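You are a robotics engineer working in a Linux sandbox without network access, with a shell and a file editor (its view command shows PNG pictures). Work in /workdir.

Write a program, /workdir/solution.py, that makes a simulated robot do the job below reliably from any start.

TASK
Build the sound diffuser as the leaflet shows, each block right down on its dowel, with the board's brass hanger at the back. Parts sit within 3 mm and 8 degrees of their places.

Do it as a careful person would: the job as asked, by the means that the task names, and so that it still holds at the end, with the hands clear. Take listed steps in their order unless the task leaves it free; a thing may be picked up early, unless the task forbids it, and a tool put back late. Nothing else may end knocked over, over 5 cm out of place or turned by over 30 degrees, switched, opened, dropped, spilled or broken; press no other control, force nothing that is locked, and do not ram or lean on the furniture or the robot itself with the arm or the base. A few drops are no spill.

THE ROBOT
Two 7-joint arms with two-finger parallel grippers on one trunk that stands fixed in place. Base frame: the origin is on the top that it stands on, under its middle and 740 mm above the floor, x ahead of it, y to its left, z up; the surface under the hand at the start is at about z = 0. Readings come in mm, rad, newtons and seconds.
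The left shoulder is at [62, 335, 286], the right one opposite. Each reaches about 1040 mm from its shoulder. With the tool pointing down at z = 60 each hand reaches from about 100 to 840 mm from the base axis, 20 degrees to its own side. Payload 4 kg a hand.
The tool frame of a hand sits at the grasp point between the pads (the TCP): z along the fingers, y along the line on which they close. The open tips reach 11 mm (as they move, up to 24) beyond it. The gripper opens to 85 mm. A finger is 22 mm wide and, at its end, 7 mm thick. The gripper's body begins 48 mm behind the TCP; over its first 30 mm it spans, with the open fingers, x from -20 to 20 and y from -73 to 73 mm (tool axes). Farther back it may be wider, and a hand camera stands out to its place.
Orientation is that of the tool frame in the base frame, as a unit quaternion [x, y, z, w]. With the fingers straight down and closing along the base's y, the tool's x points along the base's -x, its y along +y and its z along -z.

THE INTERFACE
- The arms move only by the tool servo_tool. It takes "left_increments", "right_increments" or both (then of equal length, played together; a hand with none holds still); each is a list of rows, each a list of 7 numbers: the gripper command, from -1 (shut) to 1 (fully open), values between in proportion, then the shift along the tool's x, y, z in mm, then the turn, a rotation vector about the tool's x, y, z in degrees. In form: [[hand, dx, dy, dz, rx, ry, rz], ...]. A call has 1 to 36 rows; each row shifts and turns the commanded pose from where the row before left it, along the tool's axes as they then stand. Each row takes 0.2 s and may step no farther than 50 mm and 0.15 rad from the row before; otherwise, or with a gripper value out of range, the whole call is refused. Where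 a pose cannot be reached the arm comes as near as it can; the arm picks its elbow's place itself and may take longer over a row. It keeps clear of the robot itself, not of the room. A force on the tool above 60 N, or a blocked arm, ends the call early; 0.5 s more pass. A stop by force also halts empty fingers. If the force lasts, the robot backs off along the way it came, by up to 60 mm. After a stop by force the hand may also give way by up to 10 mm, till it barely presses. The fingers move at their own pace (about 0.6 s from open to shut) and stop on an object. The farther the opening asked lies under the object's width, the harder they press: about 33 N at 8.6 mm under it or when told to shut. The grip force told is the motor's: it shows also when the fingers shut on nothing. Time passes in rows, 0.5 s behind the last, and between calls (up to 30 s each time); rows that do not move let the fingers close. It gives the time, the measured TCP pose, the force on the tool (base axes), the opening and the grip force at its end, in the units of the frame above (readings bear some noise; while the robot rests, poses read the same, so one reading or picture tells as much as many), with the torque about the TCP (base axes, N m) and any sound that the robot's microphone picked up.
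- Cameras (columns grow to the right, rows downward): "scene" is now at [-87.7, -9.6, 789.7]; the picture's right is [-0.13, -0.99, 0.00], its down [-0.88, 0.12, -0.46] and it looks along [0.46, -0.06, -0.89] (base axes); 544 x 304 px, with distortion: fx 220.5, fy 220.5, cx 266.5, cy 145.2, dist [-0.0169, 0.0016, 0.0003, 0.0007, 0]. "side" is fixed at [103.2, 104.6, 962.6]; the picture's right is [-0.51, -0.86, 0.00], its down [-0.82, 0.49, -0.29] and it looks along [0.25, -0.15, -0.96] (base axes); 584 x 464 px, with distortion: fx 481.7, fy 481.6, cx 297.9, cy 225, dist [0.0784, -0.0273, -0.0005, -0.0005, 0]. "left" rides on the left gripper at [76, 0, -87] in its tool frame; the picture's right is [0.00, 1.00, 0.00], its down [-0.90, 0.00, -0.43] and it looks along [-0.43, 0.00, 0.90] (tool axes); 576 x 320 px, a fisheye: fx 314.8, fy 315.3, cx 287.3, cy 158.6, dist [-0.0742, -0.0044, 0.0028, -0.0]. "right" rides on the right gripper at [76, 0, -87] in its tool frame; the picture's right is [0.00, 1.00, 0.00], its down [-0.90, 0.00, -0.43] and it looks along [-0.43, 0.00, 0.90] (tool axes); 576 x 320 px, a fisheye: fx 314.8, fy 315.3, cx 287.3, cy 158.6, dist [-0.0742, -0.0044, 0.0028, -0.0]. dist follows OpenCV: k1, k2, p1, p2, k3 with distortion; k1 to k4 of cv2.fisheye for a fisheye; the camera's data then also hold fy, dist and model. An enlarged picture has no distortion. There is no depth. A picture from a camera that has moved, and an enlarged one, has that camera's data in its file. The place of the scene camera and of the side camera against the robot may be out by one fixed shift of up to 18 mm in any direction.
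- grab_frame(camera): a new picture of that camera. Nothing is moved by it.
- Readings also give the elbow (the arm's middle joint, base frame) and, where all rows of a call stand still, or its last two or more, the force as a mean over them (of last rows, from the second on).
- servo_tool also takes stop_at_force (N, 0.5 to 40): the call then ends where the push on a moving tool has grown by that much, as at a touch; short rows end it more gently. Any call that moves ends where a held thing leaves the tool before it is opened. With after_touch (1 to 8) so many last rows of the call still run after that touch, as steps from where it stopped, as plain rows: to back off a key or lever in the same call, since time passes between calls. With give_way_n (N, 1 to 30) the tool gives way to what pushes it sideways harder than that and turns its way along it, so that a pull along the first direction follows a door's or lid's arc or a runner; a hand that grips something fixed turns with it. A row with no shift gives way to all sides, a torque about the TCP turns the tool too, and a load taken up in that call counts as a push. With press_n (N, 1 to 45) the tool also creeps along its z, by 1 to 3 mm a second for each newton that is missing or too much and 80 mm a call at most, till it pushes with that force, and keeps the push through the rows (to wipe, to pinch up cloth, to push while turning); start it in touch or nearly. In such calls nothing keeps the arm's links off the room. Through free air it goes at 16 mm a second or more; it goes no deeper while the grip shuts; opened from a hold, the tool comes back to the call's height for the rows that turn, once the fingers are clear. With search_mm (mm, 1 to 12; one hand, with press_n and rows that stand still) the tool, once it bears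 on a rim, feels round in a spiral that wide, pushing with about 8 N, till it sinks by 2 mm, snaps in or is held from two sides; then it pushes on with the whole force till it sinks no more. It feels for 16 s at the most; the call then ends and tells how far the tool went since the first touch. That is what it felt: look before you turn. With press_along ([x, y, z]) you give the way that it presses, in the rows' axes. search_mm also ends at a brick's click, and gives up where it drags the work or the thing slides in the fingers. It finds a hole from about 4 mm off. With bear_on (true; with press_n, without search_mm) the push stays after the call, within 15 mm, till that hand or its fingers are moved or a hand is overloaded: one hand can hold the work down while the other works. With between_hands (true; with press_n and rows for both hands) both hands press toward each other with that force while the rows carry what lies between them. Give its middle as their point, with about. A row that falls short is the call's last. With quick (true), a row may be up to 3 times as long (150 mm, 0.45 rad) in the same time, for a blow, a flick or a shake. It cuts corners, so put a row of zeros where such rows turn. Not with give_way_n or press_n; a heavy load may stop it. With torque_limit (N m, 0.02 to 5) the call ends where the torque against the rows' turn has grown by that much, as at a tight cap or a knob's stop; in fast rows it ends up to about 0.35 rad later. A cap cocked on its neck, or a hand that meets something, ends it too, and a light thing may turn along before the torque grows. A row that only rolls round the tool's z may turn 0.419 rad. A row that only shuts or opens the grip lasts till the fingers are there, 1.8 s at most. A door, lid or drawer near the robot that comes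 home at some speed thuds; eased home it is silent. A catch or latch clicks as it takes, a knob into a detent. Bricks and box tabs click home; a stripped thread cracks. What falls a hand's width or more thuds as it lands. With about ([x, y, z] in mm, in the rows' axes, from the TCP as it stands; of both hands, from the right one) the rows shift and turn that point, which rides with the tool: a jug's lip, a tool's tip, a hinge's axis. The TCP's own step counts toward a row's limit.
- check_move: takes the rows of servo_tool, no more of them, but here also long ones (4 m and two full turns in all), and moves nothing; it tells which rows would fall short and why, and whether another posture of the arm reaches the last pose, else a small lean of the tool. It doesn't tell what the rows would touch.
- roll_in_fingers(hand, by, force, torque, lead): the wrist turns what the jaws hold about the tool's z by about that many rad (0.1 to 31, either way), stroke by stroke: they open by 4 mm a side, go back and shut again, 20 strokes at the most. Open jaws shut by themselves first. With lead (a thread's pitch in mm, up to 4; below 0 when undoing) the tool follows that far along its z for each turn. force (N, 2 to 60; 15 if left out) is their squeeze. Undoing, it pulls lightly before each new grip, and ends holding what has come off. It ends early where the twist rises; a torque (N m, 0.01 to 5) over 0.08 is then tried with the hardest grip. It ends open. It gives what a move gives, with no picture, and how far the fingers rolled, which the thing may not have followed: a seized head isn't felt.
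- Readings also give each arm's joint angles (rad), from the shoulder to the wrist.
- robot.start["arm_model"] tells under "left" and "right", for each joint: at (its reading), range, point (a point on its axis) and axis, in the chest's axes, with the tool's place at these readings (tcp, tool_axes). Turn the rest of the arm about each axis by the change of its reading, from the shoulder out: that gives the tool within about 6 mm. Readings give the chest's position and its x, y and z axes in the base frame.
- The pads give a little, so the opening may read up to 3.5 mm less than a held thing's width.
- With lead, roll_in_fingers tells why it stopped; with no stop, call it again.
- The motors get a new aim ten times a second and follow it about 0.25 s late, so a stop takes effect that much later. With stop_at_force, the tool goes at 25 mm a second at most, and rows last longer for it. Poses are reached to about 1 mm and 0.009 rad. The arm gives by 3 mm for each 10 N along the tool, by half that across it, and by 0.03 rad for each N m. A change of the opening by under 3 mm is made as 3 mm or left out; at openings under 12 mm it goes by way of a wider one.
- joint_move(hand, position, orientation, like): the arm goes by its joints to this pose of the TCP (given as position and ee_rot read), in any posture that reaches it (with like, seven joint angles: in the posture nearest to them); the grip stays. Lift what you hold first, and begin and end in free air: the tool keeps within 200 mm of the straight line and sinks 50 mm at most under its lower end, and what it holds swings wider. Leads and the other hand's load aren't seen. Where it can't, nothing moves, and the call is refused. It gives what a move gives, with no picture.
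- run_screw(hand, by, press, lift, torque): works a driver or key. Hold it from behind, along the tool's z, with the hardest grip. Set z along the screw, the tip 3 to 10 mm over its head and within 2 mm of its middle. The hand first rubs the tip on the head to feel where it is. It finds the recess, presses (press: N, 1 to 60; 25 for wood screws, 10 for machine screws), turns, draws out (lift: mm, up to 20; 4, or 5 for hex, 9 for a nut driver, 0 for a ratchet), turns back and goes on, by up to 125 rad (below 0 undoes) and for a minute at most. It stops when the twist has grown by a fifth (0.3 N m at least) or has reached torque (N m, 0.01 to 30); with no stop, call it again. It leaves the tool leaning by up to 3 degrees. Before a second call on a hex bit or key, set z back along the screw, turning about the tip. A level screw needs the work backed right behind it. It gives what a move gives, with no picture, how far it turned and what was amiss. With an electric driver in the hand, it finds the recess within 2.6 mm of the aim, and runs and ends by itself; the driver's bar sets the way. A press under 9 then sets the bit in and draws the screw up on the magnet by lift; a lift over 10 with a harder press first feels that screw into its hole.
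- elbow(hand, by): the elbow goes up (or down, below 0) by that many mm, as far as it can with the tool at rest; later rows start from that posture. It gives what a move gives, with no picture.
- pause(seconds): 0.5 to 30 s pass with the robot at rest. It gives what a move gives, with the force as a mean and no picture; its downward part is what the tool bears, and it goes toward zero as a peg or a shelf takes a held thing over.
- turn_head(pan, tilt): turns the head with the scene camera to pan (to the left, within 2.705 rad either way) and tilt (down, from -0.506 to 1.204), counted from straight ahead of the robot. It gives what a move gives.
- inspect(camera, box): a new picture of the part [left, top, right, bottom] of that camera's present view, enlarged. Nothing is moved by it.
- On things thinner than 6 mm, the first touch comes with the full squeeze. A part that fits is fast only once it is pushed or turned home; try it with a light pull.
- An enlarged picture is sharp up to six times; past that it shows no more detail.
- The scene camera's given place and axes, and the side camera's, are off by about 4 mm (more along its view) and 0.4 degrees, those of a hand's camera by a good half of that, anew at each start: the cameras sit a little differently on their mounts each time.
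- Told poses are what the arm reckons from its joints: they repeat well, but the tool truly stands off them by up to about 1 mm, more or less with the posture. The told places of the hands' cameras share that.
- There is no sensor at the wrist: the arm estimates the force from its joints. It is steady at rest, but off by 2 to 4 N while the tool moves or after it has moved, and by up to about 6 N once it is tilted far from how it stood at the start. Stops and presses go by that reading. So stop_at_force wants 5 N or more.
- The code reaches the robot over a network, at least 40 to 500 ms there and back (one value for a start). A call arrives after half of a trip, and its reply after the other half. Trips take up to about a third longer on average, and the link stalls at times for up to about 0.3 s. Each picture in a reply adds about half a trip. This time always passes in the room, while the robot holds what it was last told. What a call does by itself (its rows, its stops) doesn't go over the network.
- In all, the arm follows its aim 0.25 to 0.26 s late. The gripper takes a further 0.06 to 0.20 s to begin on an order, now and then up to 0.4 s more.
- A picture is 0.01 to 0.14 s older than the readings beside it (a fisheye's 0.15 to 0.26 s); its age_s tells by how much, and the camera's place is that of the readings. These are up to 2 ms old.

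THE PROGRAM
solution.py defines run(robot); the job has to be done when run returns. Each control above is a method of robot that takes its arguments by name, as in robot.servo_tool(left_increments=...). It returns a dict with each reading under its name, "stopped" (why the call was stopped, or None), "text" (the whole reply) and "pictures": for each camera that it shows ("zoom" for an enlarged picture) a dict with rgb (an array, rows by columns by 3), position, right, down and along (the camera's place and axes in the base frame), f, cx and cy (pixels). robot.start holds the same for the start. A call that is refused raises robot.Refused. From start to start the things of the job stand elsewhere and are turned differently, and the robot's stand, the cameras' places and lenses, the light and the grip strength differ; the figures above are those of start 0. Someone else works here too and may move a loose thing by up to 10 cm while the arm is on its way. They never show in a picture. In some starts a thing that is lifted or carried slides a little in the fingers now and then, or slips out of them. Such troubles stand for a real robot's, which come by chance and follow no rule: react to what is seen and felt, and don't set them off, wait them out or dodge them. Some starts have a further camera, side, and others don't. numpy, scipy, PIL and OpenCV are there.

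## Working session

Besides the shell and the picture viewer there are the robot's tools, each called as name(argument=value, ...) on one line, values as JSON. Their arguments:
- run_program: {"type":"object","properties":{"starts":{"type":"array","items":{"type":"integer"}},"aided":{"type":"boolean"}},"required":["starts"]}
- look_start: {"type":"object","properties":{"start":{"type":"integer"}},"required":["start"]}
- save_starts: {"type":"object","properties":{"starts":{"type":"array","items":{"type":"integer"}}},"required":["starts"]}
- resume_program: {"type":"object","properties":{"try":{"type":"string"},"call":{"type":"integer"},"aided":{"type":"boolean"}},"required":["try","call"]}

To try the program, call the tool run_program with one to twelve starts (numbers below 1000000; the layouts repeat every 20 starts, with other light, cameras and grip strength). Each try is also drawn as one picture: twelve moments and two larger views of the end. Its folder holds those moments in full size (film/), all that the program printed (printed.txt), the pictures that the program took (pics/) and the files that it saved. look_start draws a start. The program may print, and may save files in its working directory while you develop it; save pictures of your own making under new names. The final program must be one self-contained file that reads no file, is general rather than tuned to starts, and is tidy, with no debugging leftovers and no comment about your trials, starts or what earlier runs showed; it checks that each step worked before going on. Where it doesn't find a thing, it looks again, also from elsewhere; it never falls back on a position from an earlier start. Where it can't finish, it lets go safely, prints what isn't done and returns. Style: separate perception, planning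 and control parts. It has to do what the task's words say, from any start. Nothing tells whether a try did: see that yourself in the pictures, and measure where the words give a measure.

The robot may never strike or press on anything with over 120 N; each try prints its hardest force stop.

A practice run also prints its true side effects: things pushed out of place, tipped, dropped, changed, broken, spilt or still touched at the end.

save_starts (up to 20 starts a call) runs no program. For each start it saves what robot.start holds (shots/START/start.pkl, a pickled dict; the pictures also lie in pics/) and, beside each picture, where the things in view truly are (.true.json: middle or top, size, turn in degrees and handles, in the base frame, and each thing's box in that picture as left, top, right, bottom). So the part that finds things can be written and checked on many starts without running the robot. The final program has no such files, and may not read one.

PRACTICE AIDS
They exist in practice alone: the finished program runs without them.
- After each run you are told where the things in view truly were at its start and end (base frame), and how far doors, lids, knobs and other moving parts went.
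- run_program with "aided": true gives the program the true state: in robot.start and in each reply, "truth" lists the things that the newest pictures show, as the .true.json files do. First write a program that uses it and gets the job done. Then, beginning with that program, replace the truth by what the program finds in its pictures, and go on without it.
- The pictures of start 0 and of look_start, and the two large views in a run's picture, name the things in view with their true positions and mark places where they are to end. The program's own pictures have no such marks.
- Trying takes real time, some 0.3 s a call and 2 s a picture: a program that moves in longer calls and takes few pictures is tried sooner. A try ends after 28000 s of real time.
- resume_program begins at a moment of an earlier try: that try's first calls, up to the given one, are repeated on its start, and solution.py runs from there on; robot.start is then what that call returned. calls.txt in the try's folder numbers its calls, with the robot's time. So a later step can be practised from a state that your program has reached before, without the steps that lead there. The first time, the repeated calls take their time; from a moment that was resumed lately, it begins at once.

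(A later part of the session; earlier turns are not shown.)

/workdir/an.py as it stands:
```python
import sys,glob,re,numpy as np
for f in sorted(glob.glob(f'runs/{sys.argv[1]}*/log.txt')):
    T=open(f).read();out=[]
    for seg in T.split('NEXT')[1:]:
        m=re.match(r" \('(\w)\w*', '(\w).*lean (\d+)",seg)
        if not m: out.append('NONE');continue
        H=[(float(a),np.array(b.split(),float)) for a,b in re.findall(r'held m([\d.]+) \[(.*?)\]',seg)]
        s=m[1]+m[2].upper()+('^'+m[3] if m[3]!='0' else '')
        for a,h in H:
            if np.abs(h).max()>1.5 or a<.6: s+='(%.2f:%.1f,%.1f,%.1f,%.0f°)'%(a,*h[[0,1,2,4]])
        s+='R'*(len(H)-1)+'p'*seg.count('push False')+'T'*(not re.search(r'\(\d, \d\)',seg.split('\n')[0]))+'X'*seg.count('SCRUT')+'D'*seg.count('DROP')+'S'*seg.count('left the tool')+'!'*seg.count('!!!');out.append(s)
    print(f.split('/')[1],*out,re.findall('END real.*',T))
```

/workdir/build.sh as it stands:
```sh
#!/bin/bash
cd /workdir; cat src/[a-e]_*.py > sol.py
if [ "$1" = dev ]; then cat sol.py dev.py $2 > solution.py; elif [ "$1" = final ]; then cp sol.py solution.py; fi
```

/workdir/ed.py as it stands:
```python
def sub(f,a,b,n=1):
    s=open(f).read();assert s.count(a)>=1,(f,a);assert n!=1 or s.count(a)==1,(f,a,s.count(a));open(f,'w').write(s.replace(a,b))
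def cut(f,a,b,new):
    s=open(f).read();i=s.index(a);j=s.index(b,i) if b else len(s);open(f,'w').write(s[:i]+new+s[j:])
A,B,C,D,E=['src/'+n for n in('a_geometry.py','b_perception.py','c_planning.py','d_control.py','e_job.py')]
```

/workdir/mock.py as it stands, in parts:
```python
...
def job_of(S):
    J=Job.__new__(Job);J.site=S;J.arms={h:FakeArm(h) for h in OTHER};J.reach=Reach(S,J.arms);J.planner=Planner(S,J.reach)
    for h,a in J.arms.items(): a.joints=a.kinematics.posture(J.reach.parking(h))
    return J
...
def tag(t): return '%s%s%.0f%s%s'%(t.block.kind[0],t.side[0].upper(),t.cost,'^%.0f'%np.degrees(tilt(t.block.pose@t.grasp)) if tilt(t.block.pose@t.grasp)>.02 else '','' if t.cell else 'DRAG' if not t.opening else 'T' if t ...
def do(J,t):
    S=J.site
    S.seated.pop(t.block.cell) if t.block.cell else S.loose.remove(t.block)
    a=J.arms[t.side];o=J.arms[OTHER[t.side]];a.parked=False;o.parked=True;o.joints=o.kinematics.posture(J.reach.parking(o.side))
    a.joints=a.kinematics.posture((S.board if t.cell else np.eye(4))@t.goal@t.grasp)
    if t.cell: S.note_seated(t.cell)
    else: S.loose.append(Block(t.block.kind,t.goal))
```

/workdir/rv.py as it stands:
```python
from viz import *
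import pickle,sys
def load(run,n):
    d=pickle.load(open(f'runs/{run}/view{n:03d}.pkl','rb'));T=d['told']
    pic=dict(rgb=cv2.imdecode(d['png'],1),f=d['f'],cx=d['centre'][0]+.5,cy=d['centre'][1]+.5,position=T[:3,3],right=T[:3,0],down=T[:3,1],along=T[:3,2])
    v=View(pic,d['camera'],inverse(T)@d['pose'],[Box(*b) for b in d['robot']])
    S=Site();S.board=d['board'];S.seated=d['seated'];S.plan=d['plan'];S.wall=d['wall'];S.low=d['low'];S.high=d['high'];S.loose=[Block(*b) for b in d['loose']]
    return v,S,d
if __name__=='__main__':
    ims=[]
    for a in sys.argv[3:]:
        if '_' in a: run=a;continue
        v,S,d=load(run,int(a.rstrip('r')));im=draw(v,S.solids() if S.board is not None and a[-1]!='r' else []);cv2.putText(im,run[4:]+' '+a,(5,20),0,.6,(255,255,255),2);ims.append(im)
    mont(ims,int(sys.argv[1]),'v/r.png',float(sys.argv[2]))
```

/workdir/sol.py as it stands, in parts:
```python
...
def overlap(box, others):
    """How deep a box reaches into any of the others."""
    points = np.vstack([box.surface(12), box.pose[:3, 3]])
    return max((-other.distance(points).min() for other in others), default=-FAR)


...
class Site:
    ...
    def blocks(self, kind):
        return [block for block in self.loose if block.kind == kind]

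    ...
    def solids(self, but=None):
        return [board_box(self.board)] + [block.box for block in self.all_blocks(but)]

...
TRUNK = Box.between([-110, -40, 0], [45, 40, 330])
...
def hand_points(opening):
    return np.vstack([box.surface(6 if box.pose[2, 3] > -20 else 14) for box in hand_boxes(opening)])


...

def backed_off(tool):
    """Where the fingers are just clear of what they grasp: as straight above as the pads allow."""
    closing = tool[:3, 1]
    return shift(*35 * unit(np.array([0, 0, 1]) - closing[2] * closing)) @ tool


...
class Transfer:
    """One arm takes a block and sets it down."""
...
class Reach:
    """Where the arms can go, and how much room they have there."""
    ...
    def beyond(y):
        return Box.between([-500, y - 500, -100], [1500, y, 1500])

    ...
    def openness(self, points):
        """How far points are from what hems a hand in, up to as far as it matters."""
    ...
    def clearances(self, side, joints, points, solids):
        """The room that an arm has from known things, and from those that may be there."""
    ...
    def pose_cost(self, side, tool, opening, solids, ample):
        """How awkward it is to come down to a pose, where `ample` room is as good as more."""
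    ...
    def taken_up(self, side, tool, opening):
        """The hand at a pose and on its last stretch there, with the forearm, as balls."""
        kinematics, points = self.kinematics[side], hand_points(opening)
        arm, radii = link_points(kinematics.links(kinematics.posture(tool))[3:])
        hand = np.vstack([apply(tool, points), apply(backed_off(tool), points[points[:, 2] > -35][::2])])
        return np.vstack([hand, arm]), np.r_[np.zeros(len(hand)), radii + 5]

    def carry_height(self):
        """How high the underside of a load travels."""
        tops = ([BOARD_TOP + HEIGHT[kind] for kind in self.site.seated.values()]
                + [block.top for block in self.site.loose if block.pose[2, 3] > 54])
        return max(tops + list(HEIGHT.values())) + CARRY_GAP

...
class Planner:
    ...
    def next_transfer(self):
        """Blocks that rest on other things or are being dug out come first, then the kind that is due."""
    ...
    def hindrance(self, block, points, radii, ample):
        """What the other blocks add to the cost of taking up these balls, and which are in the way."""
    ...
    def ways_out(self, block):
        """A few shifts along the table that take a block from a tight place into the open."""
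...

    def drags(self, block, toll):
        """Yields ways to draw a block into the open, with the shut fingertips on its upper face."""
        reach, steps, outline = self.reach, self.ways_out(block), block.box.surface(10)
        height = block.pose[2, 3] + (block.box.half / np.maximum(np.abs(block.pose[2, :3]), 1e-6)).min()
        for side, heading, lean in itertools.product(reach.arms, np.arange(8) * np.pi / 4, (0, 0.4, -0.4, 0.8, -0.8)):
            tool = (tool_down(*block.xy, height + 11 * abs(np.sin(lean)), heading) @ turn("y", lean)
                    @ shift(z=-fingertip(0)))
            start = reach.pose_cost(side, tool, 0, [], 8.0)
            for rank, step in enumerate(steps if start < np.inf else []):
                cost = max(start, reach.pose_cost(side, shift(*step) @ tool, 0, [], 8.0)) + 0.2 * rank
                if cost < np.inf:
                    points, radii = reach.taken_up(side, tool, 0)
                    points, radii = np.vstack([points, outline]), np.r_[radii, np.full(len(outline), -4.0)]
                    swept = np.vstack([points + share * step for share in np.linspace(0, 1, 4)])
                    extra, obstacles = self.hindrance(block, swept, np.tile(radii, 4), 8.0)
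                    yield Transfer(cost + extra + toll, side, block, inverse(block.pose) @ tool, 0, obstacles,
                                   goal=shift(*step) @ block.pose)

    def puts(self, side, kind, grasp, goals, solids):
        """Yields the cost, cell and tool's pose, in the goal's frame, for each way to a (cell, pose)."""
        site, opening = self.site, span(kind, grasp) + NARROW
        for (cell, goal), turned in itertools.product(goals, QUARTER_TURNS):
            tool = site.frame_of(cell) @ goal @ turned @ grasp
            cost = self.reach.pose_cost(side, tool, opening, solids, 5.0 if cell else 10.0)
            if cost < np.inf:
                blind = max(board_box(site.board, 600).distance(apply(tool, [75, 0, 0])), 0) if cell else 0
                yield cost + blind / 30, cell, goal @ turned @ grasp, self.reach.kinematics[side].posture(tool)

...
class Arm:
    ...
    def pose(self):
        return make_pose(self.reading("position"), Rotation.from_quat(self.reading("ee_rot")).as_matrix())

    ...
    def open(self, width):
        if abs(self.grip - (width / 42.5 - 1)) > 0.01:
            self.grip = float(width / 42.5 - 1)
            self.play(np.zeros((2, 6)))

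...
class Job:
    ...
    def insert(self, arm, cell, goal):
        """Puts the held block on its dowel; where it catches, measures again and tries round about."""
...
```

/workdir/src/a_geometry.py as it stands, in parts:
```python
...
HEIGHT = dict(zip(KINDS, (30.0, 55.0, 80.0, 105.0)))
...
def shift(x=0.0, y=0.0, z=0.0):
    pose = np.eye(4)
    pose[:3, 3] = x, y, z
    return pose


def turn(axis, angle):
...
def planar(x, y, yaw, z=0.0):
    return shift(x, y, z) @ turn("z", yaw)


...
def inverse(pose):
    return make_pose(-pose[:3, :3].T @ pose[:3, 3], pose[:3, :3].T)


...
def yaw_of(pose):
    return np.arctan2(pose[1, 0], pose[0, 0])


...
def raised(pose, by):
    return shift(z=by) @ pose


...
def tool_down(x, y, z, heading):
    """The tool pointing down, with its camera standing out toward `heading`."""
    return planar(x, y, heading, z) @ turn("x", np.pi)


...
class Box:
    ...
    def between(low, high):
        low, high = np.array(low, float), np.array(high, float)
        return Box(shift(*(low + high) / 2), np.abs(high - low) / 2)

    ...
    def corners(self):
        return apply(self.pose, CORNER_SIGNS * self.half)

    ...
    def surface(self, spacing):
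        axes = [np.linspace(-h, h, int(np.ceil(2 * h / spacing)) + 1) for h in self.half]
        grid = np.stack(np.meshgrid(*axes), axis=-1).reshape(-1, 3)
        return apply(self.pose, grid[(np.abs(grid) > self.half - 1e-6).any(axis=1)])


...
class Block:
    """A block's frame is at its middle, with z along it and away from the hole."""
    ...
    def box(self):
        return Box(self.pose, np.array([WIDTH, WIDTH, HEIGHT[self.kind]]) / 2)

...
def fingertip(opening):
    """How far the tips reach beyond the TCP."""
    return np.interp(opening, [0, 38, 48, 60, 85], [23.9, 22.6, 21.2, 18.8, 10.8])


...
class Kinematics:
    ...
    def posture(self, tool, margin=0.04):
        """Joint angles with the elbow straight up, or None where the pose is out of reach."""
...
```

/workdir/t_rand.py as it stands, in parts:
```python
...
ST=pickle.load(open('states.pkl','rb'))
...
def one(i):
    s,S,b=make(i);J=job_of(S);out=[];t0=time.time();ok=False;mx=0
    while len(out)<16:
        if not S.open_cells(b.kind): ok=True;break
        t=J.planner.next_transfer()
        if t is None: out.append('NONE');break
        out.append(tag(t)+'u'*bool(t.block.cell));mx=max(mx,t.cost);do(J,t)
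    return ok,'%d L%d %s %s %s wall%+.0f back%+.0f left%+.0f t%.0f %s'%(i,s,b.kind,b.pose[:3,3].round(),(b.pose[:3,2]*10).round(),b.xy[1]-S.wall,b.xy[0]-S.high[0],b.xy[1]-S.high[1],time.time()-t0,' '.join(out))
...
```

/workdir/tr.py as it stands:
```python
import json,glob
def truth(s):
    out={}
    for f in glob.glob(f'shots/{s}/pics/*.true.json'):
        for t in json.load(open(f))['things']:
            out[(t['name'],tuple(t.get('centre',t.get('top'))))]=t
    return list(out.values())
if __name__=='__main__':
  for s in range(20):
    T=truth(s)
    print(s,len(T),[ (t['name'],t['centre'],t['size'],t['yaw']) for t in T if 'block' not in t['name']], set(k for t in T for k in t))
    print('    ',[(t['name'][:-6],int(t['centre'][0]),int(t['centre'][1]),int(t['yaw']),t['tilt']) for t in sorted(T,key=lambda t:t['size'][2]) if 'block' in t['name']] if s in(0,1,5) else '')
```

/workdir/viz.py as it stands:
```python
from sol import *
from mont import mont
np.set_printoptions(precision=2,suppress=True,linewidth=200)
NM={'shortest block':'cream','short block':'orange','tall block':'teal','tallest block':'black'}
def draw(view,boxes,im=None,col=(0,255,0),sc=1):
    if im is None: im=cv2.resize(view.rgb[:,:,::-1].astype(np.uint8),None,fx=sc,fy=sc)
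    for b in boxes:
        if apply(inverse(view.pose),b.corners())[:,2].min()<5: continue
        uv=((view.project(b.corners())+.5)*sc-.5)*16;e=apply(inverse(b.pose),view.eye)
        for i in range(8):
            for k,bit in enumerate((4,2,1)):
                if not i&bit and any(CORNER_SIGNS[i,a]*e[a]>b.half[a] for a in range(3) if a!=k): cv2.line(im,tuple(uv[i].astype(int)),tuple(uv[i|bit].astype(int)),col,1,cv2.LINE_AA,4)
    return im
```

run_program(starts=[123,127,131,122,130,113], aided=true)

```text
start 123: the program ran to its end; ended at 266 s after 106 calls; force stops 0; side effects: none; picture: runs/016_start123/film.png
truly, at the start (base frame, mm): dowel board middle [392.0, -28.0, 16.0], turned -92.0 degrees; short block middle [310.0, 235.0, 28.0], turned 107.0 degrees; tallest block middle [454.0, 215.0, 53.0], turned 82.0 degrees; shortest block middle [192.0, 198.0, 15.0], turned 101.0 degrees; tall block middle [393.0, 205.0, 40.0], turned 111.0 degrees; short block middle [234.0, 25.0, 28.0], turned 60.0 degrees; tall block middle [399.0, 136.0, 40.0], turned 101.0 degrees; shortest block middle [323.0, 146.0, 15.0], turned 96.0 degrees; tallest block middle [469.0, 139.0, 53.0], turned 92.0 degrees; short block middle [242.0, -137.0, 28.0], turned 86.0 degrees; tallest block middle [470.0, -187.0, 53.0], turned 100.0 degrees; shortest block middle [185.0, -209.0, 15.0], turned 84.0 degrees; tall block middle [402.0, -209.0, 40.0], turned 63.0 degrees; short block middle [333.0, -252.0, 28.0], turned 105.0 degrees; tallest block middle [492.0, -251.0, 53.0], turned 87.0 degrees; shortest block middle [242.0, -232.0, 15.0], turned 89.0 degrees
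truly, at the end (base frame, mm): dowel board middle [392.0, -28.0, 16.0], turned -92.0 degrees; short block middle [310.0, 235.0, 28.0], turned 107.0 degrees; tallest block middle [454.0, 215.0, 53.0], turned 82.0 degrees; shortest block middle [362.0, 52.0, 33.0], turned 87.0 degrees; tall block middle [393.0, 205.0, 40.0], turned 111.0 degrees; short block middle [234.0, 25.0, 28.0], turned 60.0 degrees; tall block middle [399.0, 136.0, 40.0], turned 101.0 degrees; shortest block middle [401.0, 11.0, 33.0], turned 89.0 degrees; tallest block middle [469.0, 139.0, 53.0], turned 92.0 degrees; short block middle [242.0, -137.0, 28.0], turned 86.0 degrees; tallest block middle [470.0, -187.0, 53.0], turned 100.0 degrees; shortest block middle [440.0, -29.0, 33.0], turned 88.0 degrees; tall block middle [402.0, -209.0, 40.0], turned 63.0 degrees; short block middle [333.0, -252.0, 28.0], turned 105.0 degrees; tallest block middle [492.0, -251.0, 53.0], turned 87.0 degrees; shortest block middle [358.0, -107.0, 33.0], turned 88.0 degrees
The diffuser is not finished: no cream block is in reach.

start 127: the program ran to its end; ended at 950 s after 429 calls; force stops 0; side effects: none; picture: runs/016_start127/film.png
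truly, at the start (base frame, mm): dowel board middle [374.0, -78.0, 16.0], turned -85.0 degrees; short block middle [301.0, 151.0, 28.0], turned 117.0 degrees; tallest block middle [485.0, 165.0, 53.0], turned 67.0 degrees; shortest block middle [147.0, 87.0, 15.0], turned 78.0 degrees; tall block middle [389.0, 172.0, 40.0], turned 143.0 degrees; short block middle [199.0, -31.0, 28.0], turned 65.0 degrees; tall block middle [392.0, 90.0, 40.0], turned 87.0 degrees; shortest block middle [247.0, 85.0, 15.0], turned 88.0 degrees; tallest block middle [478.0, 93.0, 53.0], turned 65.0 degrees; short block middle [339.0, -241.0, 28.0], turned 102.0 degrees; tallest block middle [470.0, -248.0, 53.0], turned 81.0 degrees; shortest block middle [246.0, -242.0, 15.0], turned 112.0 degrees; tall block middle [399.0, -258.0, 40.0], turned 102.0 degrees; short block middle [293.0, -317.0, 28.0], turned 88.0 degrees; tallest block middle [475.0, -329.0, 53.0], turned 90.0 degrees; shortest block middle [154.0, -313.0, 15.0], turned 124.0 degrees
truly, at the end (base frame, mm): dowel board middle [374.0, -78.0, 16.0], turned -85.0 degrees; short block middle [415.0, 6.0, 46.0], turned 95.0 degrees; tallest block middle [419.0, -34.0, 71.0], turned 95.0 degrees; shortest block middle [336.0, -1.0, 33.0], turned 95.0 degrees; tall block middle [339.0, -41.0, 58.0], turned 95.0 degrees; short block middle [299.0, -44.0, 46.0], turned 95.0 degrees; tall block middle [375.0, 3.0, 58.0], turned 95.0 degrees; shortest block middle [379.0, -37.0, 33.0], turned 96.0 degrees; tallest block middle [295.0, -5.0, 71.0], turned 94.0 degrees; short block middle [428.0, -153.0, 46.0], turned 95.0 degrees; tallest block middle [389.0, -157.0, 71.0], turned 95.0 degrees; shortest block middle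 [305.0, -123.0, 33.0], turned 96.0 degrees; tall block middle [425.0, -114.0, 58.0], turned -175.0 degrees; short block middle [386.0, -117.0, 46.0], turned 95.0 degrees; tallest block middle [382.0, -77.0, 71.0], turned 95.0 degrees; shortest block middle [349.0, -160.0, 33.0], turned 96.0 degrees
The diffuser is built.

start 131: the program ran to its end; ended at 1347 s after 505 calls; force stops 0; side effects: none; picture: runs/016_start131/film.png
truly, at the start (base frame, mm): dowel board middle [347.0, -136.0, 16.0], turned -88.0 degrees; short block middle [299.0, 123.0, 28.0], turned 76.0 degrees; tallest block middle [438.0, 146.0, 53.0], turned 98.0 degrees; shortest block middle [234.0, 94.0, 15.0], turned 97.0 degrees; tall block middle [367.0, 124.0, 40.0], turned 112.0 degrees; short block middle [302.0, 33.0, 28.0], turned 91.0 degrees; tall block middle [364.0, 29.0, 40.0], turned 96.0 degrees; shortest block middle [112.0, -66.0, 15.0], turned 61.0 degrees; tallest block middle [452.0, 74.0, 53.0], turned 69.0 degrees; short block middle [304.0, -304.0, 28.0], turned 103.0 degrees; tallest block middle [481.0, -295.0, 53.0], turned 114.0 degrees; shortest block middle [196.0, -261.0, 15.0], turned 89.0 degrees; tall block middle [372.0, -308.0, 40.0], turned 88.0 degrees; short block middle [310.0, -369.0, 28.0], turned 87.0 degrees; tallest block middle [443.0, -380.0, 53.0], turned 92.0 degrees; shortest block middle [199.0, -341.0, 15.0], turned 119.0 degrees
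truly, at the end (base frame, mm): dowel board middle [347.0, -136.0, 16.0], turned -88.0 degrees; short block middle [391.0, -54.0, 46.0], turned 92.0 degrees; tallest block middle [354.0, -136.0, 71.0], turned 92.0 degrees; shortest block middle [312.0, -57.0, 33.0], turned 92.0 degrees; tall block middle [313.0, -96.0, 58.0], turned 92.0 degrees; short block middle [273.0, -99.0, 46.0], turned -88.0 degrees; tall block middle [352.0, -56.0, 58.0], turned 2.0 degrees; shortest block middle [353.0, -95.0, 33.0], turned 92.0 degrees; tallest block middle [271.0, -58.0, 71.0], turned 92.0 degrees; short block middle [314.0, -136.0, 46.0], turned 92.0 degrees; tallest block middle [393.0, -94.0, 71.0], turned -178.0 degrees; shortest block middle [276.0, -178.0, 33.0], turned 93.0 degrees; tall block middle [274.0, -139.0, 58.0], turned 92.0 degrees; short block middle [356.0, -175.0, 46.0], turned 92.0 degrees; tallest block middle [358.0, -215.0, 71.0], turned 92.0 degrees; shortest block middle [317.0, -217.0, 33.0], turned 93.0 degrees
The diffuser is built.

start 122: the program ran to its end; ended at 973 s after 415 calls; force stops 0; side effects: none; picture: runs/016_start122/film.png
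truly, at the start (base frame, mm): dowel board middle [406.0, -238.0, 16.0], turned -90.0 degrees; short block middle [310.0, -5.0, 28.0], turned 86.0 degrees; tallest block middle [456.0, -3.0, 53.0], turned 85.0 degrees; shortest block middle [125.0, -21.0, 15.0], turned 90.0 degrees; tall block middle [371.0, 15.0, 40.0], turned 84.0 degrees; short block middle [244.0, -140.0, 28.0], turned 97.0 degrees; tall block middle [372.0, -43.0, 40.0], turned 83.0 degrees; shortest block middle [250.0, -15.0, 15.0], turned 110.0 degrees; tallest block middle [467.0, -76.0, 53.0], turned 111.0 degrees; short block middle [213.0, -317.0, 28.0], turned 59.0 degrees; tallest block middle [451.0, -402.0, 53.0], turned 60.0 degrees; shortest block middle [144.0, -294.0, 15.0], turned 115.0 degrees; tall block middle [378.0, -399.0, 40.0], turned 87.0 degrees; short block middle [301.0, -451.0, 28.0], turned 105.0 degrees; tallest block middle [469.0, -483.0, 53.0], turned 95.0 degrees; shortest block middle [225.0, -455.0, 15.0], turned 80.0 degrees
truly, at the end (base frame, mm): dowel board middle [406.0, -238.0, 16.0], turned -90.0 degrees; short block middle [373.0, -238.0, 46.0], turned 90.0 degrees; tallest block middle [454.0, -199.0, 71.0], turned 90.0 degrees; shortest block middle [453.0, -239.0, 33.0], turned 0.0 degrees; tall block middle [374.0, -199.0, 58.0], turned 90.0 degrees; short block middle [334.0, -198.0, 46.0], turned 89.0 degrees; tall block middle [414.0, -159.0, 58.0], turned 90.0 degrees; shortest block middle [374.0, -158.0, 33.0], turned 90.0 degrees; tallest block middle [413.0, -239.0, 71.0], turned 89.0 degrees; short block middle [454.0, -159.0, 46.0], turned 90.0 degrees; tallest block middle [414.0, -319.0, 71.0], turned 89.0 degrees; shortest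 block middle [414.0, -199.0, 33.0], turned 179.0 degrees; tall block middle [333.0, -318.0, 58.0], turned 90.0 degrees; short block middle [413.0, -278.0, 46.0], turned 180.0 degrees; tallest block middle [334.0, -158.0, 71.0], turned -180.0 degrees; shortest block middle [373.0, -318.0, 33.0], turned 180.0 degrees
The diffuser is built.

start 130: the program ran to its end; ended at 945 s after 412 calls; force stops 0; side effects: none; picture: runs/016_start130/film.png
truly, at the start (base frame, mm): dowel board middle [352.0, -327.0, 16.0], turned -87.0 degrees; short block middle [337.0, -78.0, 28.0], turned 88.0 degrees; tallest block middle [462.0, -84.0, 53.0], turned 70.0 degrees; shortest block middle [232.0, -73.0, 15.0], turned 54.0 degrees; tall block middle [395.0, -83.0, 40.0], turned 105.0 degrees; short block middle [300.0, -148.0, 28.0], turned 119.0 degrees; tall block middle [423.0, -148.0, 40.0], turned 88.0 degrees; shortest block middle [125.0, -229.0, 15.0], turned 69.0 degrees; tallest block middle [486.0, -152.0, 53.0], turned 97.0 degrees; short block middle [303.0, -496.0, 28.0], turned 89.0 degrees; tallest block middle [446.0, -507.0, 53.0], turned 63.0 degrees; shortest block middle [138.0, -405.0, 15.0], turned 107.0 degrees; tall block middle [375.0, -510.0, 40.0], turned 90.0 degrees; short block middle [299.0, -578.0, 28.0], turned 68.0 degrees; tallest block middle [438.0, -582.0, 53.0], turned 92.0 degrees; shortest block middle [104.0, -492.0, 15.0], turned 64.0 degrees
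truly, at the end (base frame, mm): dowel board middle [352.0, -327.0, 16.0], turned -87.0 degrees; short block middle [278.0, -291.0, 46.0], turned 93.0 degrees; tallest block middle [360.0, -327.0, 71.0], turned 3.0 degrees; shortest block middle [316.0, -249.0, 33.0], turned 93.0 degrees; tall block middle [283.0, -411.0, 58.0], turned 3.0 degrees; short block middle [396.0, -246.0, 46.0], turned 92.0 degrees; tall block middle [356.0, -247.0, 58.0], turned 93.0 degrees; shortest block middle [399.0, -325.0, 33.0], turned -87.0 degrees; tallest block middle [398.0, -285.0, 71.0], turned 93.0 degrees; short block middle [361.0, -367.0, 46.0], turned 93.0 degrees; tallest block middle [321.0, -368.0, 71.0], turned 93.0 degrees; shortest block middle [281.0, -370.0, 33.0], turned -87.0 degrees; tall block middle [318.0, -289.0, 58.0], turned 93.0 degrees; short block middle [320.0, -329.0, 46.0], turned -177.0 degrees; tallest block middle [363.0, -407.0, 71.0], turned 92.0 degrees; shortest block middle [358.0, -287.0, 33.0], turned 93.0 degrees
The diffuser is built.

start 113: the program ran to its end; ended at 1111 s after 470 calls; force stops 0; side effects: none; picture: runs/016_start113/film.png
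truly, at the start (base frame, mm): dowel board middle [373.0, -37.0, 16.0], turned -93.0 degrees; short block middle [308.0, 248.0, 28.0], turned 94.0 degrees; tallest block middle [478.0, 214.0, 53.0], turned 83.0 degrees; shortest block middle [305.0, 135.0, 15.0], turned 5.0 degrees; tall block middle [396.0, 211.0, 40.0], turned 106.0 degrees; short block middle [179.0, 20.0, 28.0], turned 61.0 degrees; tall block middle [372.0, 119.0, 40.0], turned 92.0 degrees; shortest block middle [247.0, 173.0, 15.0], turned 94.0 degrees; tallest block middle [444.0, 143.0, 53.0], turned -61.0 degrees; short block middle [307.0, -212.0, 28.0], turned 87.0 degrees; tallest block middle [479.0, -198.0, 53.0], turned 110.0 degrees; shortest block middle [206.0, -195.0, 15.0], turned 86.0 degrees; tall block middle [378.0, -201.0, 40.0], turned 112.0 degrees; short block middle [300.0, -285.0, 28.0], turned 84.0 degrees; tallest block middle [493.0, -273.0, 53.0], turned 104.0 degrees; shortest block middle [235.0, -282.0, 15.0], turned 105.0 degrees
truly, at the end (base frame, mm): dowel board middle [373.0, -37.0, 16.0], turned -93.0 degrees; short block middle [416.0, -119.0, 46.0], turned 87.0 degrees; tallest block middle [306.0, 48.0, 71.0], turned 176.0 degrees; shortest block middle [383.0, 3.0, 33.0], turned -3.0 degrees; tall block middle [344.0, 5.0, 58.0], turned 87.0 degrees; short block middle [303.0, 8.0, 46.0], turned 86.0 degrees; tall block middle [386.0, 43.0, 58.0], turned 87.0 degrees; shortest block middle [346.0, 45.0, 33.0], turned -3.0 degrees; tallest block middle [423.0, 1.0, 71.0], turned -93.0 degrees; short block middle [341.0, -35.0, 46.0], turned 86.0 degrees; tallest block middle [380.0, -37.0, 71.0], turned 177.0 degrees; shortest block middle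 [336.0, -114.0, 33.0], turned 86.0 degrees; tall block middle [301.0, -32.0, 58.0], turned 176.0 degrees; short block middle [378.0, -77.0, 46.0], turned 87.0 degrees; tallest block middle [338.0, -75.0, 71.0], turned 176.0 degrees; shortest block middle [420.0, -39.0, 33.0], turned 176.0 degrees
The diffuser is built.
```

```bash
cd /workdir && python an.py 016; grep -h "DRAGGED" runs/016*/log.txt; grep -h "!!!" runs/016*/log.txt | cut -c1-100 | sort | uniq -c; grep -n "SCRUT\|NEXT\|!!!" runs/016_start123/log.txt | cut -c1-200
```

```text
016_start113 cR cR cLXD! cL^10 cL^20 cL oL oL oL^10 oL^10XD! oL^46TX oRT oR^45TX oL^45T oL oR tR tR tR tRXD! tR^20 tR^20 bR bR bR bR bLXD! bL^23TX bL^30T bRX ['END real 2045 cpu 92']
016_start122 cLX! cL cL cR^20XD! cR^40 cR^20 oR^30T cR^40 oR oR oR oR^20XD! oL oL^30 tL tL tRXD! tR tR tR bR bR bRXD! bRRp bR bRX ['END real 1764 cpu 76']
016_start123 cR cR cL cL^10(0.86:-1.6,-0.0,-0.2,0°) cR^20! NONE NONE NONE NONE ['END real 438 cpu 30']
016_start127 cL cL^10XD! cL^10 cL^10 cR^40 cR^20 oRXD! oL oL oL oR^10 oR^10 tR tRXD! tR tR tR tR^20 bR bRXD! bR bR bR bRXSS! bRXSS! bR^15T bRRpX ['END real 1670 cpu 84']
016_start130 cR cRXD! cR^30 cR^30 cR^40 cL^10 oL oR oR oRXD! oR(0.84:-1.9,-0.0,0.4,0°) oR^10 tR tR tR^10 tR^10XD! tR^10 tR bR bR bR bR(0.84:-0.8,0.2,4.9,0°)Rp bRXD! bRXSS! bRT bRX ['END real 1721 cpu 76']
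016_start131 cLXD! cL cL^20 cR^10 cR cL^20 oLXD! oLT oL^45TX oLTX oL^30T! oL oR oR oR^10 oR^10 tL^46TX tL^30(0.93:-1.8,-0.6,-0.4,0°)T tL tLRp tR tRXD! tR^15(0.91:-1.7,-0.4,-0.1,0°)T tR^30TX tL^30T tL tR bR bRXD! bR bR bR bRX ['END real 2294 cpu 103']
DRAGGED [ 347.3 -281.5   19. ] [  0. -10.  -0.] [(array([ 320.2, -366.1,   27.5]), array([ 0.,  0., 10.])), (array([ 347.7, -282.6,   19. ]), array([  1., -10.,   0.]))]
DRAGGED [439.4 132.2  19. ] [-8. -5.  0.] [(array([438. , 133.8,  19. ]), array([-8., -6., -0.]))]
DRAGGED [164.9   6.3  19. ] [7. 7. 0.] [(array([164.8,   5.2,  19. ]), array([7., 7., 0.]))]
DRAGGED [346.6  38.4  19. ] [10. -2.  0.] [(array([366.8, 124.5,  40. ]), array([ 0.,  0., 10.])), (array([351.4,  37.9,  19. ]), array([10., -2., -0.]))]
     20 !!! Setback a block slipped out of the fingers
      1 !!! Setback joint_move was refused: it found no way there; nothing moved
      4 !!! Setback no cream block is in reach
      2 !!! Setback the fingers did not close on the part
      1 !!! Setback the right arm did not arrive (stopped (right hand): the held thing left the tool; the co
      1 !!! Setback the right arm did not arrive (stopped in row 6 (right hand): the held thing left the too
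      1 !!! Setback the right arm did not arrive (stopped in row 7 (right hand): the held thing left the too
37:NEXT ('cream', 'right', array([193.5, 197.3,  15. ]), array([ 0.,  0., 10.]), (2, 0), 'cost 0.7 lean 0', 56)
55:NEXT ('cream', 'right', array([324.6, 145.7,  15. ]), array([ 0.,  0., 10.]), (1, 1), 'cost 1.9 lean 0', 56)
73:NEXT ('cream', 'left', array([ 243. , -232.8,   15. ]), array([ 0.,  0., 10.]), (2, 4), 'cost 2.6 lean 0', 56)
94:NEXT ('cream', 'left', array([ 185., -209.,   15.]), array([ 0.,  0., 10.]), (0, 2), 'cost 1.8 lean 10', 56)
112:NEXT ('cream', 'right', array([ 227.3, -386.6,   15. ]), array([ 0.,  0., 10.]), (3, 3), 'cost 4.6 lean 20', 56)
121:!!! Setback the fingers did not close on the part
134:NEXT None
135:!!! Setback no cream block is in reach
143:NEXT None
144:!!! Setback no cream block is in reach
151:NEXT None
152:!!! Setback no cream block is in reach
159:NEXT None
160:!!! Setback no cream block is in reach
```

View /workdir/runs/016_start123/film.png

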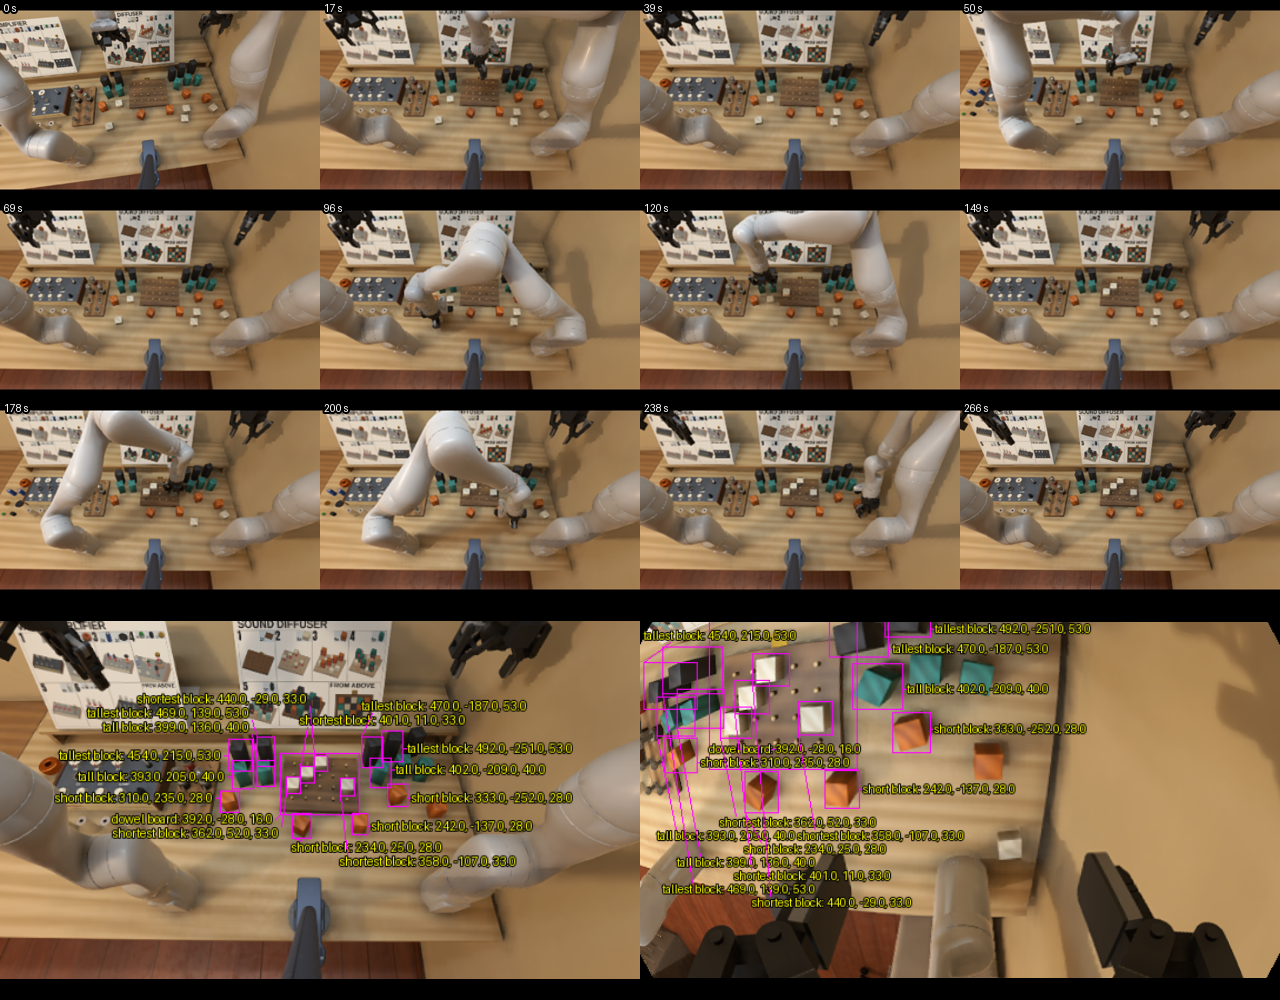

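```bash
cd /workdir && ls runs/016_start123/view* | tail -1; sed -n 112,135p runs/016_start123/log.txt | cut -c1-170; cat > t3.py <<'EOF'
from mock import *
from rv import load
import glob
n=int(sorted(glob.glob('runs/016_start123/view*'))[-1][-7:-4])
v,S,d=load('016_start123',n);J=job_of(S);b=S.blocks('cream')[0]
print(b.pose[:3,3],np.degrees(yaw_of(b.pose)),S.wall,S.low,S.high,J.arms['right'].kinematics.shoulder,J.arms['right'].kinematics.limits)
k=J.arms['right'].kinematics;print(k.upper,k.fore,k.hand)
print(J.reach.openness(b.pose[:3,3]),J.planner.ways_out(b))
R=J.reach
for side,heading,lean in itertools.product(R.arms,np.arange(8)*np.pi/4,(0,.4,-.4,.8,-.8)):
    tool=tool_down(*b.xy,30+11*abs(np.sin(lean)),heading)@turn('y',lean)@shift(z=-fingertip(0))
    ps=[R.kinematics[side].posture(s,.08) for s in (tool,backed_off(tool),raised(tool,R.carry_height()))]
    if ps[0] is not None:
        c=np.round(R.clearances(side,ps[0],hand_points(0),[]))
        if c[0]>-25: print(side,round(np.degrees(heading)),lean,[p is not None for p in ps],c,R.pose_cost(side,tool,0,[],8))
EOF
python t3.py; grep -h -A1 -B6 "joint_move was refused" runs/016*/log.txt | cut -c1-220
```

```text
runs/016_start123/view041.pkl
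NEXT ('cream', 'right', array([ 227.3, -386.6,   15. ]), array([ 0.,  0., 10.]), (3, 3), 'cost 4.6 lean 20', 56)
  #82 221s joint l [370.2 409.8 420.2] F [-1.4 -2.7 -1.4] w 47.2 
  #83 225s joint r [ 231.9 -384.4  165.3] F [ 0.9 -1.   0. ] w 46.9 
  #84 227s servo r [ 232.1 -384.5  165.2] F [ 0.7 -0.9 -0.1] w 56.0 
  #85 look right pic 28
    loose [1, 5, 5, 5] lack [0, 0, 0, 0] wall -471.0 weak []
  #86 234s servo r [ 231.6 -385.1   35.3] F [ 0.3 -1.4 -0.6] w 56.0 stop_at_force 
  #87 236s servo r [ 231.5 -385.2   35.3] F [ 0.4 -1.5 -0.5] w 0.0 
  #88 238s servo r [ 231.5 -385.2   35.3] F [ 0.3 -1.5 -0.6] w 56.7 
!!! Setback the fingers did not close on the part
  #89 240s servo r [ 231.6 -384.9  165.4] F [ 0.8 -0.9 -1.3] w 56.7 
  #90 243s joint r [ 380.1 -321.2  420.5] F [ 0.4 -1.2 -1.3] w 56.7 
  #91 look scene pic 29
    board True 0.83 [380.1 -28.5  -1.8]
  #92 look scene pic 30
    loose [0, 5, 5, 5] lack [1, 0, 0, 0] wall -471.0 weak []
  #93 look scene pic 31
    loose [0, 5, 5, 5] lack [1, 0, 0, 0] wall -471.0 weak []
  #94 250s joint r [ 359.5 -329.9  249.9] F [ 1.2 -1.   1.4] w 56.7 
  #95 252s servo r [ 359.7 -329.9  250.1] F [ 1.1 -1.   1.4] w 85.0 
  #96 look right pic 32
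    loose [1, 5, 5, 5] lack [0, 0, 0, 0] wall -471.0 weak []
NEXT None
!!! Setback no cream block is in reach
[ 136.82 -408.82   15.  ] 5.53936280224981 -471.0 [ 116.07 -429.57] [530.83 258.75] [  60.1 -330.   285.7] [[-3.05  3.05]
 [-2.2   2.2 ]
 [-3.05  3.05]
 [ 0.03  2.53]
 [-3.05  3.05]
 [-2.04  2.04]
 [-3.05  3.05]]
420.83248740042666 314.34064362052027 309.5005581959763
9.994071813582707 [[ 87.77  36.35   0.  ]
 [ 70.     0.     0.  ]
 [ 95.     0.     0.  ]
 [ 64.67  26.79   0.  ]
 [ 45.     0.     0.  ]
 [ 41.57 -17.22   0.  ]
 [ 67.18  67.18   0.  ]
 [ 64.67 -26.79   0.  ]]
left 45 -0.8 [True, True, True] [-20. -40.] inf
left 225 0.8 [True, True, True] [-19. -39.] inf
right 0 -0.8 [True, True, True] [-8. -8.] inf
  #183 look left pic 63
    loose [0, 5, 5, 5] lack [0, 0, 0, 0] wall -567.0 weak []
    ENDS 0.65 1 [7. 7. 0.]
  #184 509s servo l [181.   22.1  39.9] F [0.1 1.9 1.5] w 56.3 stop_at_force 
  #185 510s servo l [181.2  22.5  40. ] F [0.7 2.3 1.7] w 38.1 
  #186 512s servo l [180.9  21.9 161.1] F [-0.6  0.9  1. ] w 38.1 
!!! Setback joint_move was refused: it found no way there; nothing moved
   REFUSED left [0.69, 0.3, -0.03, 2.24, -0.75, 0.79, -0.93] [0.8, 0.88, 0.0, 1.5, -0.67, 1.63, 2.62] [-0.04, 0.01, 0.24, 1.49, 0.0, 1.64, 2.3]
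```

```bash
cd /workdir && cat > e1.py <<'EOF'
from ed import *
cut(C,'    def drags(self','    def puts(self','''    def touches(self, block):
        """Yields the cost, arm and pose for each way to set the shut fingertips on a block's upper face."""
        reach = self.reach
        top = block.pose[2, 3] + (block.box.half / np.maximum(np.abs(block.pose[2, :3]), 1e-6)).min()
        for side, touch in itertools.product(reach.arms, fingertip_touches()):
            tool = shift(*block.xy, top) @ touch
            cost = reach.pose_cost(side, tool, 0, [], 8.0)
            if cost < np.inf:
                yield cost + self.hindrance(block, *reach.taken_up(side, tool, 0), 8.0)[0], side, tool

    def drags(self, block, toll):
        """Yields ways to draw a block into the open by bearing on it."""
        reach, steps, outline = self.reach, self.ways_out(block), block.box.surface(10)
        touches = sorted(self.touches(block), key=lambda touch: touch[0]) if len(steps) else []
        for (start, side, tool), (rank, step) in itertools.product(touches[:25], enumerate(steps)):
            end = reach.pose_cost(side, shift(*step) @ tool, 0, [], 8.0)
            if end < np.inf:
                points, radii = reach.taken_up(side, tool, 0)
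                points, radii = np.vstack([points, outline]), np.r_[radii, np.full(len(outline), -4.0)]
                swept = np.vstack([points + share * step for share in np.linspace(0, 1, 4)])
                extra, obstacles = self.hindrance(block, swept, np.tile(radii, 4), 8.0)
                yield Transfer(toll + max(start, end + extra) + 0.2 * rank, side, block,
                               inverse(block.pose) @ tool, 0, obstacles, goal=shift(*step) @ block.pose)

''')
sub(C,'''def backed_off(tool):''','''def fingertip_touches():
    """Yields poses of the tool in which the shut fingertips rest on a level face at the origin."""
    leans = [turn("y", lean) for lean in np.arange(-3, 4) / 3] + [turn("x", 0.45), turn("x", -0.45)]
    for heading, lean in itertools.product(np.arange(24) * np.pi / 12, leans):
        lowest = [11, 7.5, fingertip(0)] * np.sign(lean[2, :3].round(3))
        yield tool_down(0, 0, 0, heading) @ lean @ shift(*-lowest)


def backed_off(tool):''')
EOF
python e1.py && ./build.sh && cat > t3.py <<'EOF'
from mock import *
from rv import load
v,S,d=load('016_start123',41);J=job_of(S)
for i in range(3):
    t0=time.time();t=J.planner.next_transfer();print(t and (tag(t),t.block.xy,t.goal[:2,3],(t.block.pose@t.grasp)[:3,:3].round(2).tolist()),time.time()-t0);do(J,t)
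EOF
python t3.py
cat > t_move.py <<'EOF'
import t_rand
from t_rand import *
def make(i):
    r=np.random.default_rng(i)
    while 1:
        s,S,side,kind,a,b,g=copy.deepcopy(ST[r.integers(len(ST))])
        if s==4: continue
        a=max((a,b),key=lambda p:np.hypot(*p[:2,3]-S.board[:2,3]));w=r.uniform(0,2*np.pi)
        xy=a[:2,3]+r.uniform(50,100)*np.array([np.cos(w),np.sin(w)])
        B=Block(kind,planar(*xy,r.uniform(0,7),HEIGHT[kind]/2))
        ob=S.solids()+[TRUNK,Reach.beyond(S.wall),Box.between([S.high[0]-270,S.board[1,3]+285,0],[S.high[0]-30,S.board[1,3]+410,100]),Box.between([S.high[0]+40,-999,0],[900,999,99])]+[Box(shift(60,y,0),np.full(3,48.)) for y in(330,-330)]
        if overlap(B.box,ob)<-4 and xy[0]>0:
            S.loose.insert(0,B);c=B.box.corners()[:,:2];S.low=np.minimum(S.low,c.min(0));S.high=np.maximum(S.high,c.max(0));return s,S,B
t_rand.make=make
def two(i):
    s,S,b=make(i)
    if job_of(S).reach.openness(b.pose[:3,3])>60: return None,''
    return one(i)
if __name__=='__main__':
    I=eval(sys.argv[1]);C=Counter()
    with open('heap.out','w') as f:
      for ok,line in Pool(2).imap(two,I):
        C[ok]+=1
        if ok is not None: print(ok,line,file=f,flush=True)
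        if ok is False or len(I)<15 or 'DRAG' in line: print(ok,line,flush=True)
    print(C)
EOF
timeout 540 python t_move.py 'range(1500)'; tail -1 heap.out; wc -l heap.out
```

```text
('cR19^57DRAG', array([ 136.82, -408.82]), array([ 206.82, -408.82]), [[0.38, 0.71, -0.6], [0.38, -0.71, -0.6], [-0.84, 0.0, -0.54]]) 0.16756510734558105
('cR18^38DRAG', array([ 206.82, -408.82]), array([ 243.17, -321.05]), [[0.56, 0.71, -0.44], [0.56, -0.71, -0.44], [-0.62, 0.0, -0.79]]) 0.41039490699768066
('cL6^10', array([ 243.17, -321.05]), array([-60., -40.]), [[0.1, -1.0, 0.02], [-0.98, -0.1, -0.17], [0.17, 0.0, -0.98]]) 0.03127026557922363
True 119 L19 cream [ 158. -348.   15.] [ 0.  0. 10.] wall+168 back-310 left-550 t2 cR17^38DRAG cL4
True 226 L18 cream [ 140. -338.   15.] [ 0.  0. 10.] wall+133 back-388 left-596 t0 cR17^38DRAG cR3^20
True 493 L19 orange [ 235. -478.   28.] [ 0.  0. 10.] wall+38 back-234 left-679 t1 oR7 oR8^30 oR17^38DRAG oR1^10
True 515 L14 cream [ 187. -437.   15.] [ 0.  0. 10.] wall+31 back-343 left-700 t0 cL19^57DRAG cL8^10
True 531 L17 cream [ 158. -312.   15.] [ 0.  0. 10.] wall+162 back-307 left-569 t2 cR18^38DRAG oR9^15T cR3^20
True 618 L11 cream [ 279. -532.   15.] [ 0.  0. 10.] wall+35 back-227 left-700 t2 cL3 cL2^20 cL4^20 cL18^38DRAG cR7^10
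True 637 L14 cream [ 152. -397.   15.] [ 0.  0. 10.] wall+71 back-378 left-660 t0 cR17^38DRAG cL6^10
True 652 L17 cream [ 219. -438.   15.] [ 0.  0. 10.] wall+36 back-246 left-695 t0 cL18^38DRAG cR5^10
True 667 L11 orange [ 363. -521.   28.] [ 0.  0. 10.] wall+46 back-144 left-689 t2 oR5 oR5^10 oR1^10 oR17^19DRAG oR4^10
True 739 L19 cream [  69. -224.   15.] [ 0.  0. 10.] wall+292 back-399 left-426 t7 tR13T cR5^30 oR13^15T cR6^40 cR17^38DRAG cL3
True 883 L13 cream [ 143. -319.   15.] [ 0.  0. 10.] wall+152 back-372 left-589 t1 cR17^38DRAG cL7
True 991 L14 cream [ 148. -431.   15.] [ 0.  0. 10.] wall+37 back-382 left-694 t0 cL22^57DRAG cL6^30
True 1012 L7 cream [ 146. -364.   15.] [ 0.  0. 10.] wall+155 back-363 left-561 t0 cR18^38DRAG cR12^20
True 1079 L19 cream [ 33. -68.  15.] [ 0.  0. 10.] wall+448 back-435 left-270 t9 cL4^10 tR13T cR5^30 oR13^15T cR6^40 cL17^38DRAG cL0
True 1108 L9 cream [ 162. -460.   15.] [ 0.  0. 10.] wall+53 back-354 left-642 t0 cR17^38DRAG cR7^20
True 1146 L10 cream [  63. -252.   15.] [ 0.  0. 10.] wall+513 back-457 left-206 t0 cR6^30 cR5^40 cR17^38DRAG cL5^10
True 1266 L15 cream [ 139. -327.   15.] [ 0.  0. 10.] wall+144 back-376 left-578 t2 cR17^38DRAG cL7
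True 1384 L19 cream [ 192. -419.   15.] [ 0.  0. 10.] wall+97 back-276 left-620 t4 oR15^15T cR6^40 cR16^26DRAG bR10^15T cR3^10
True 1469 L9 cream [ 138. -378.   15.] [ 0.  0. 10.] wall+135 back-378 left-560 t0 cR17^38DRAG cR9^30
Counter({None: 1098, True: 402})
True 1495 L8 black [373. 163.  52.] [ 0.  0. 10.] wall+679 back-136 left-38 t1 bR3 bR1 bR1 bR6^30
402 heap.out
```

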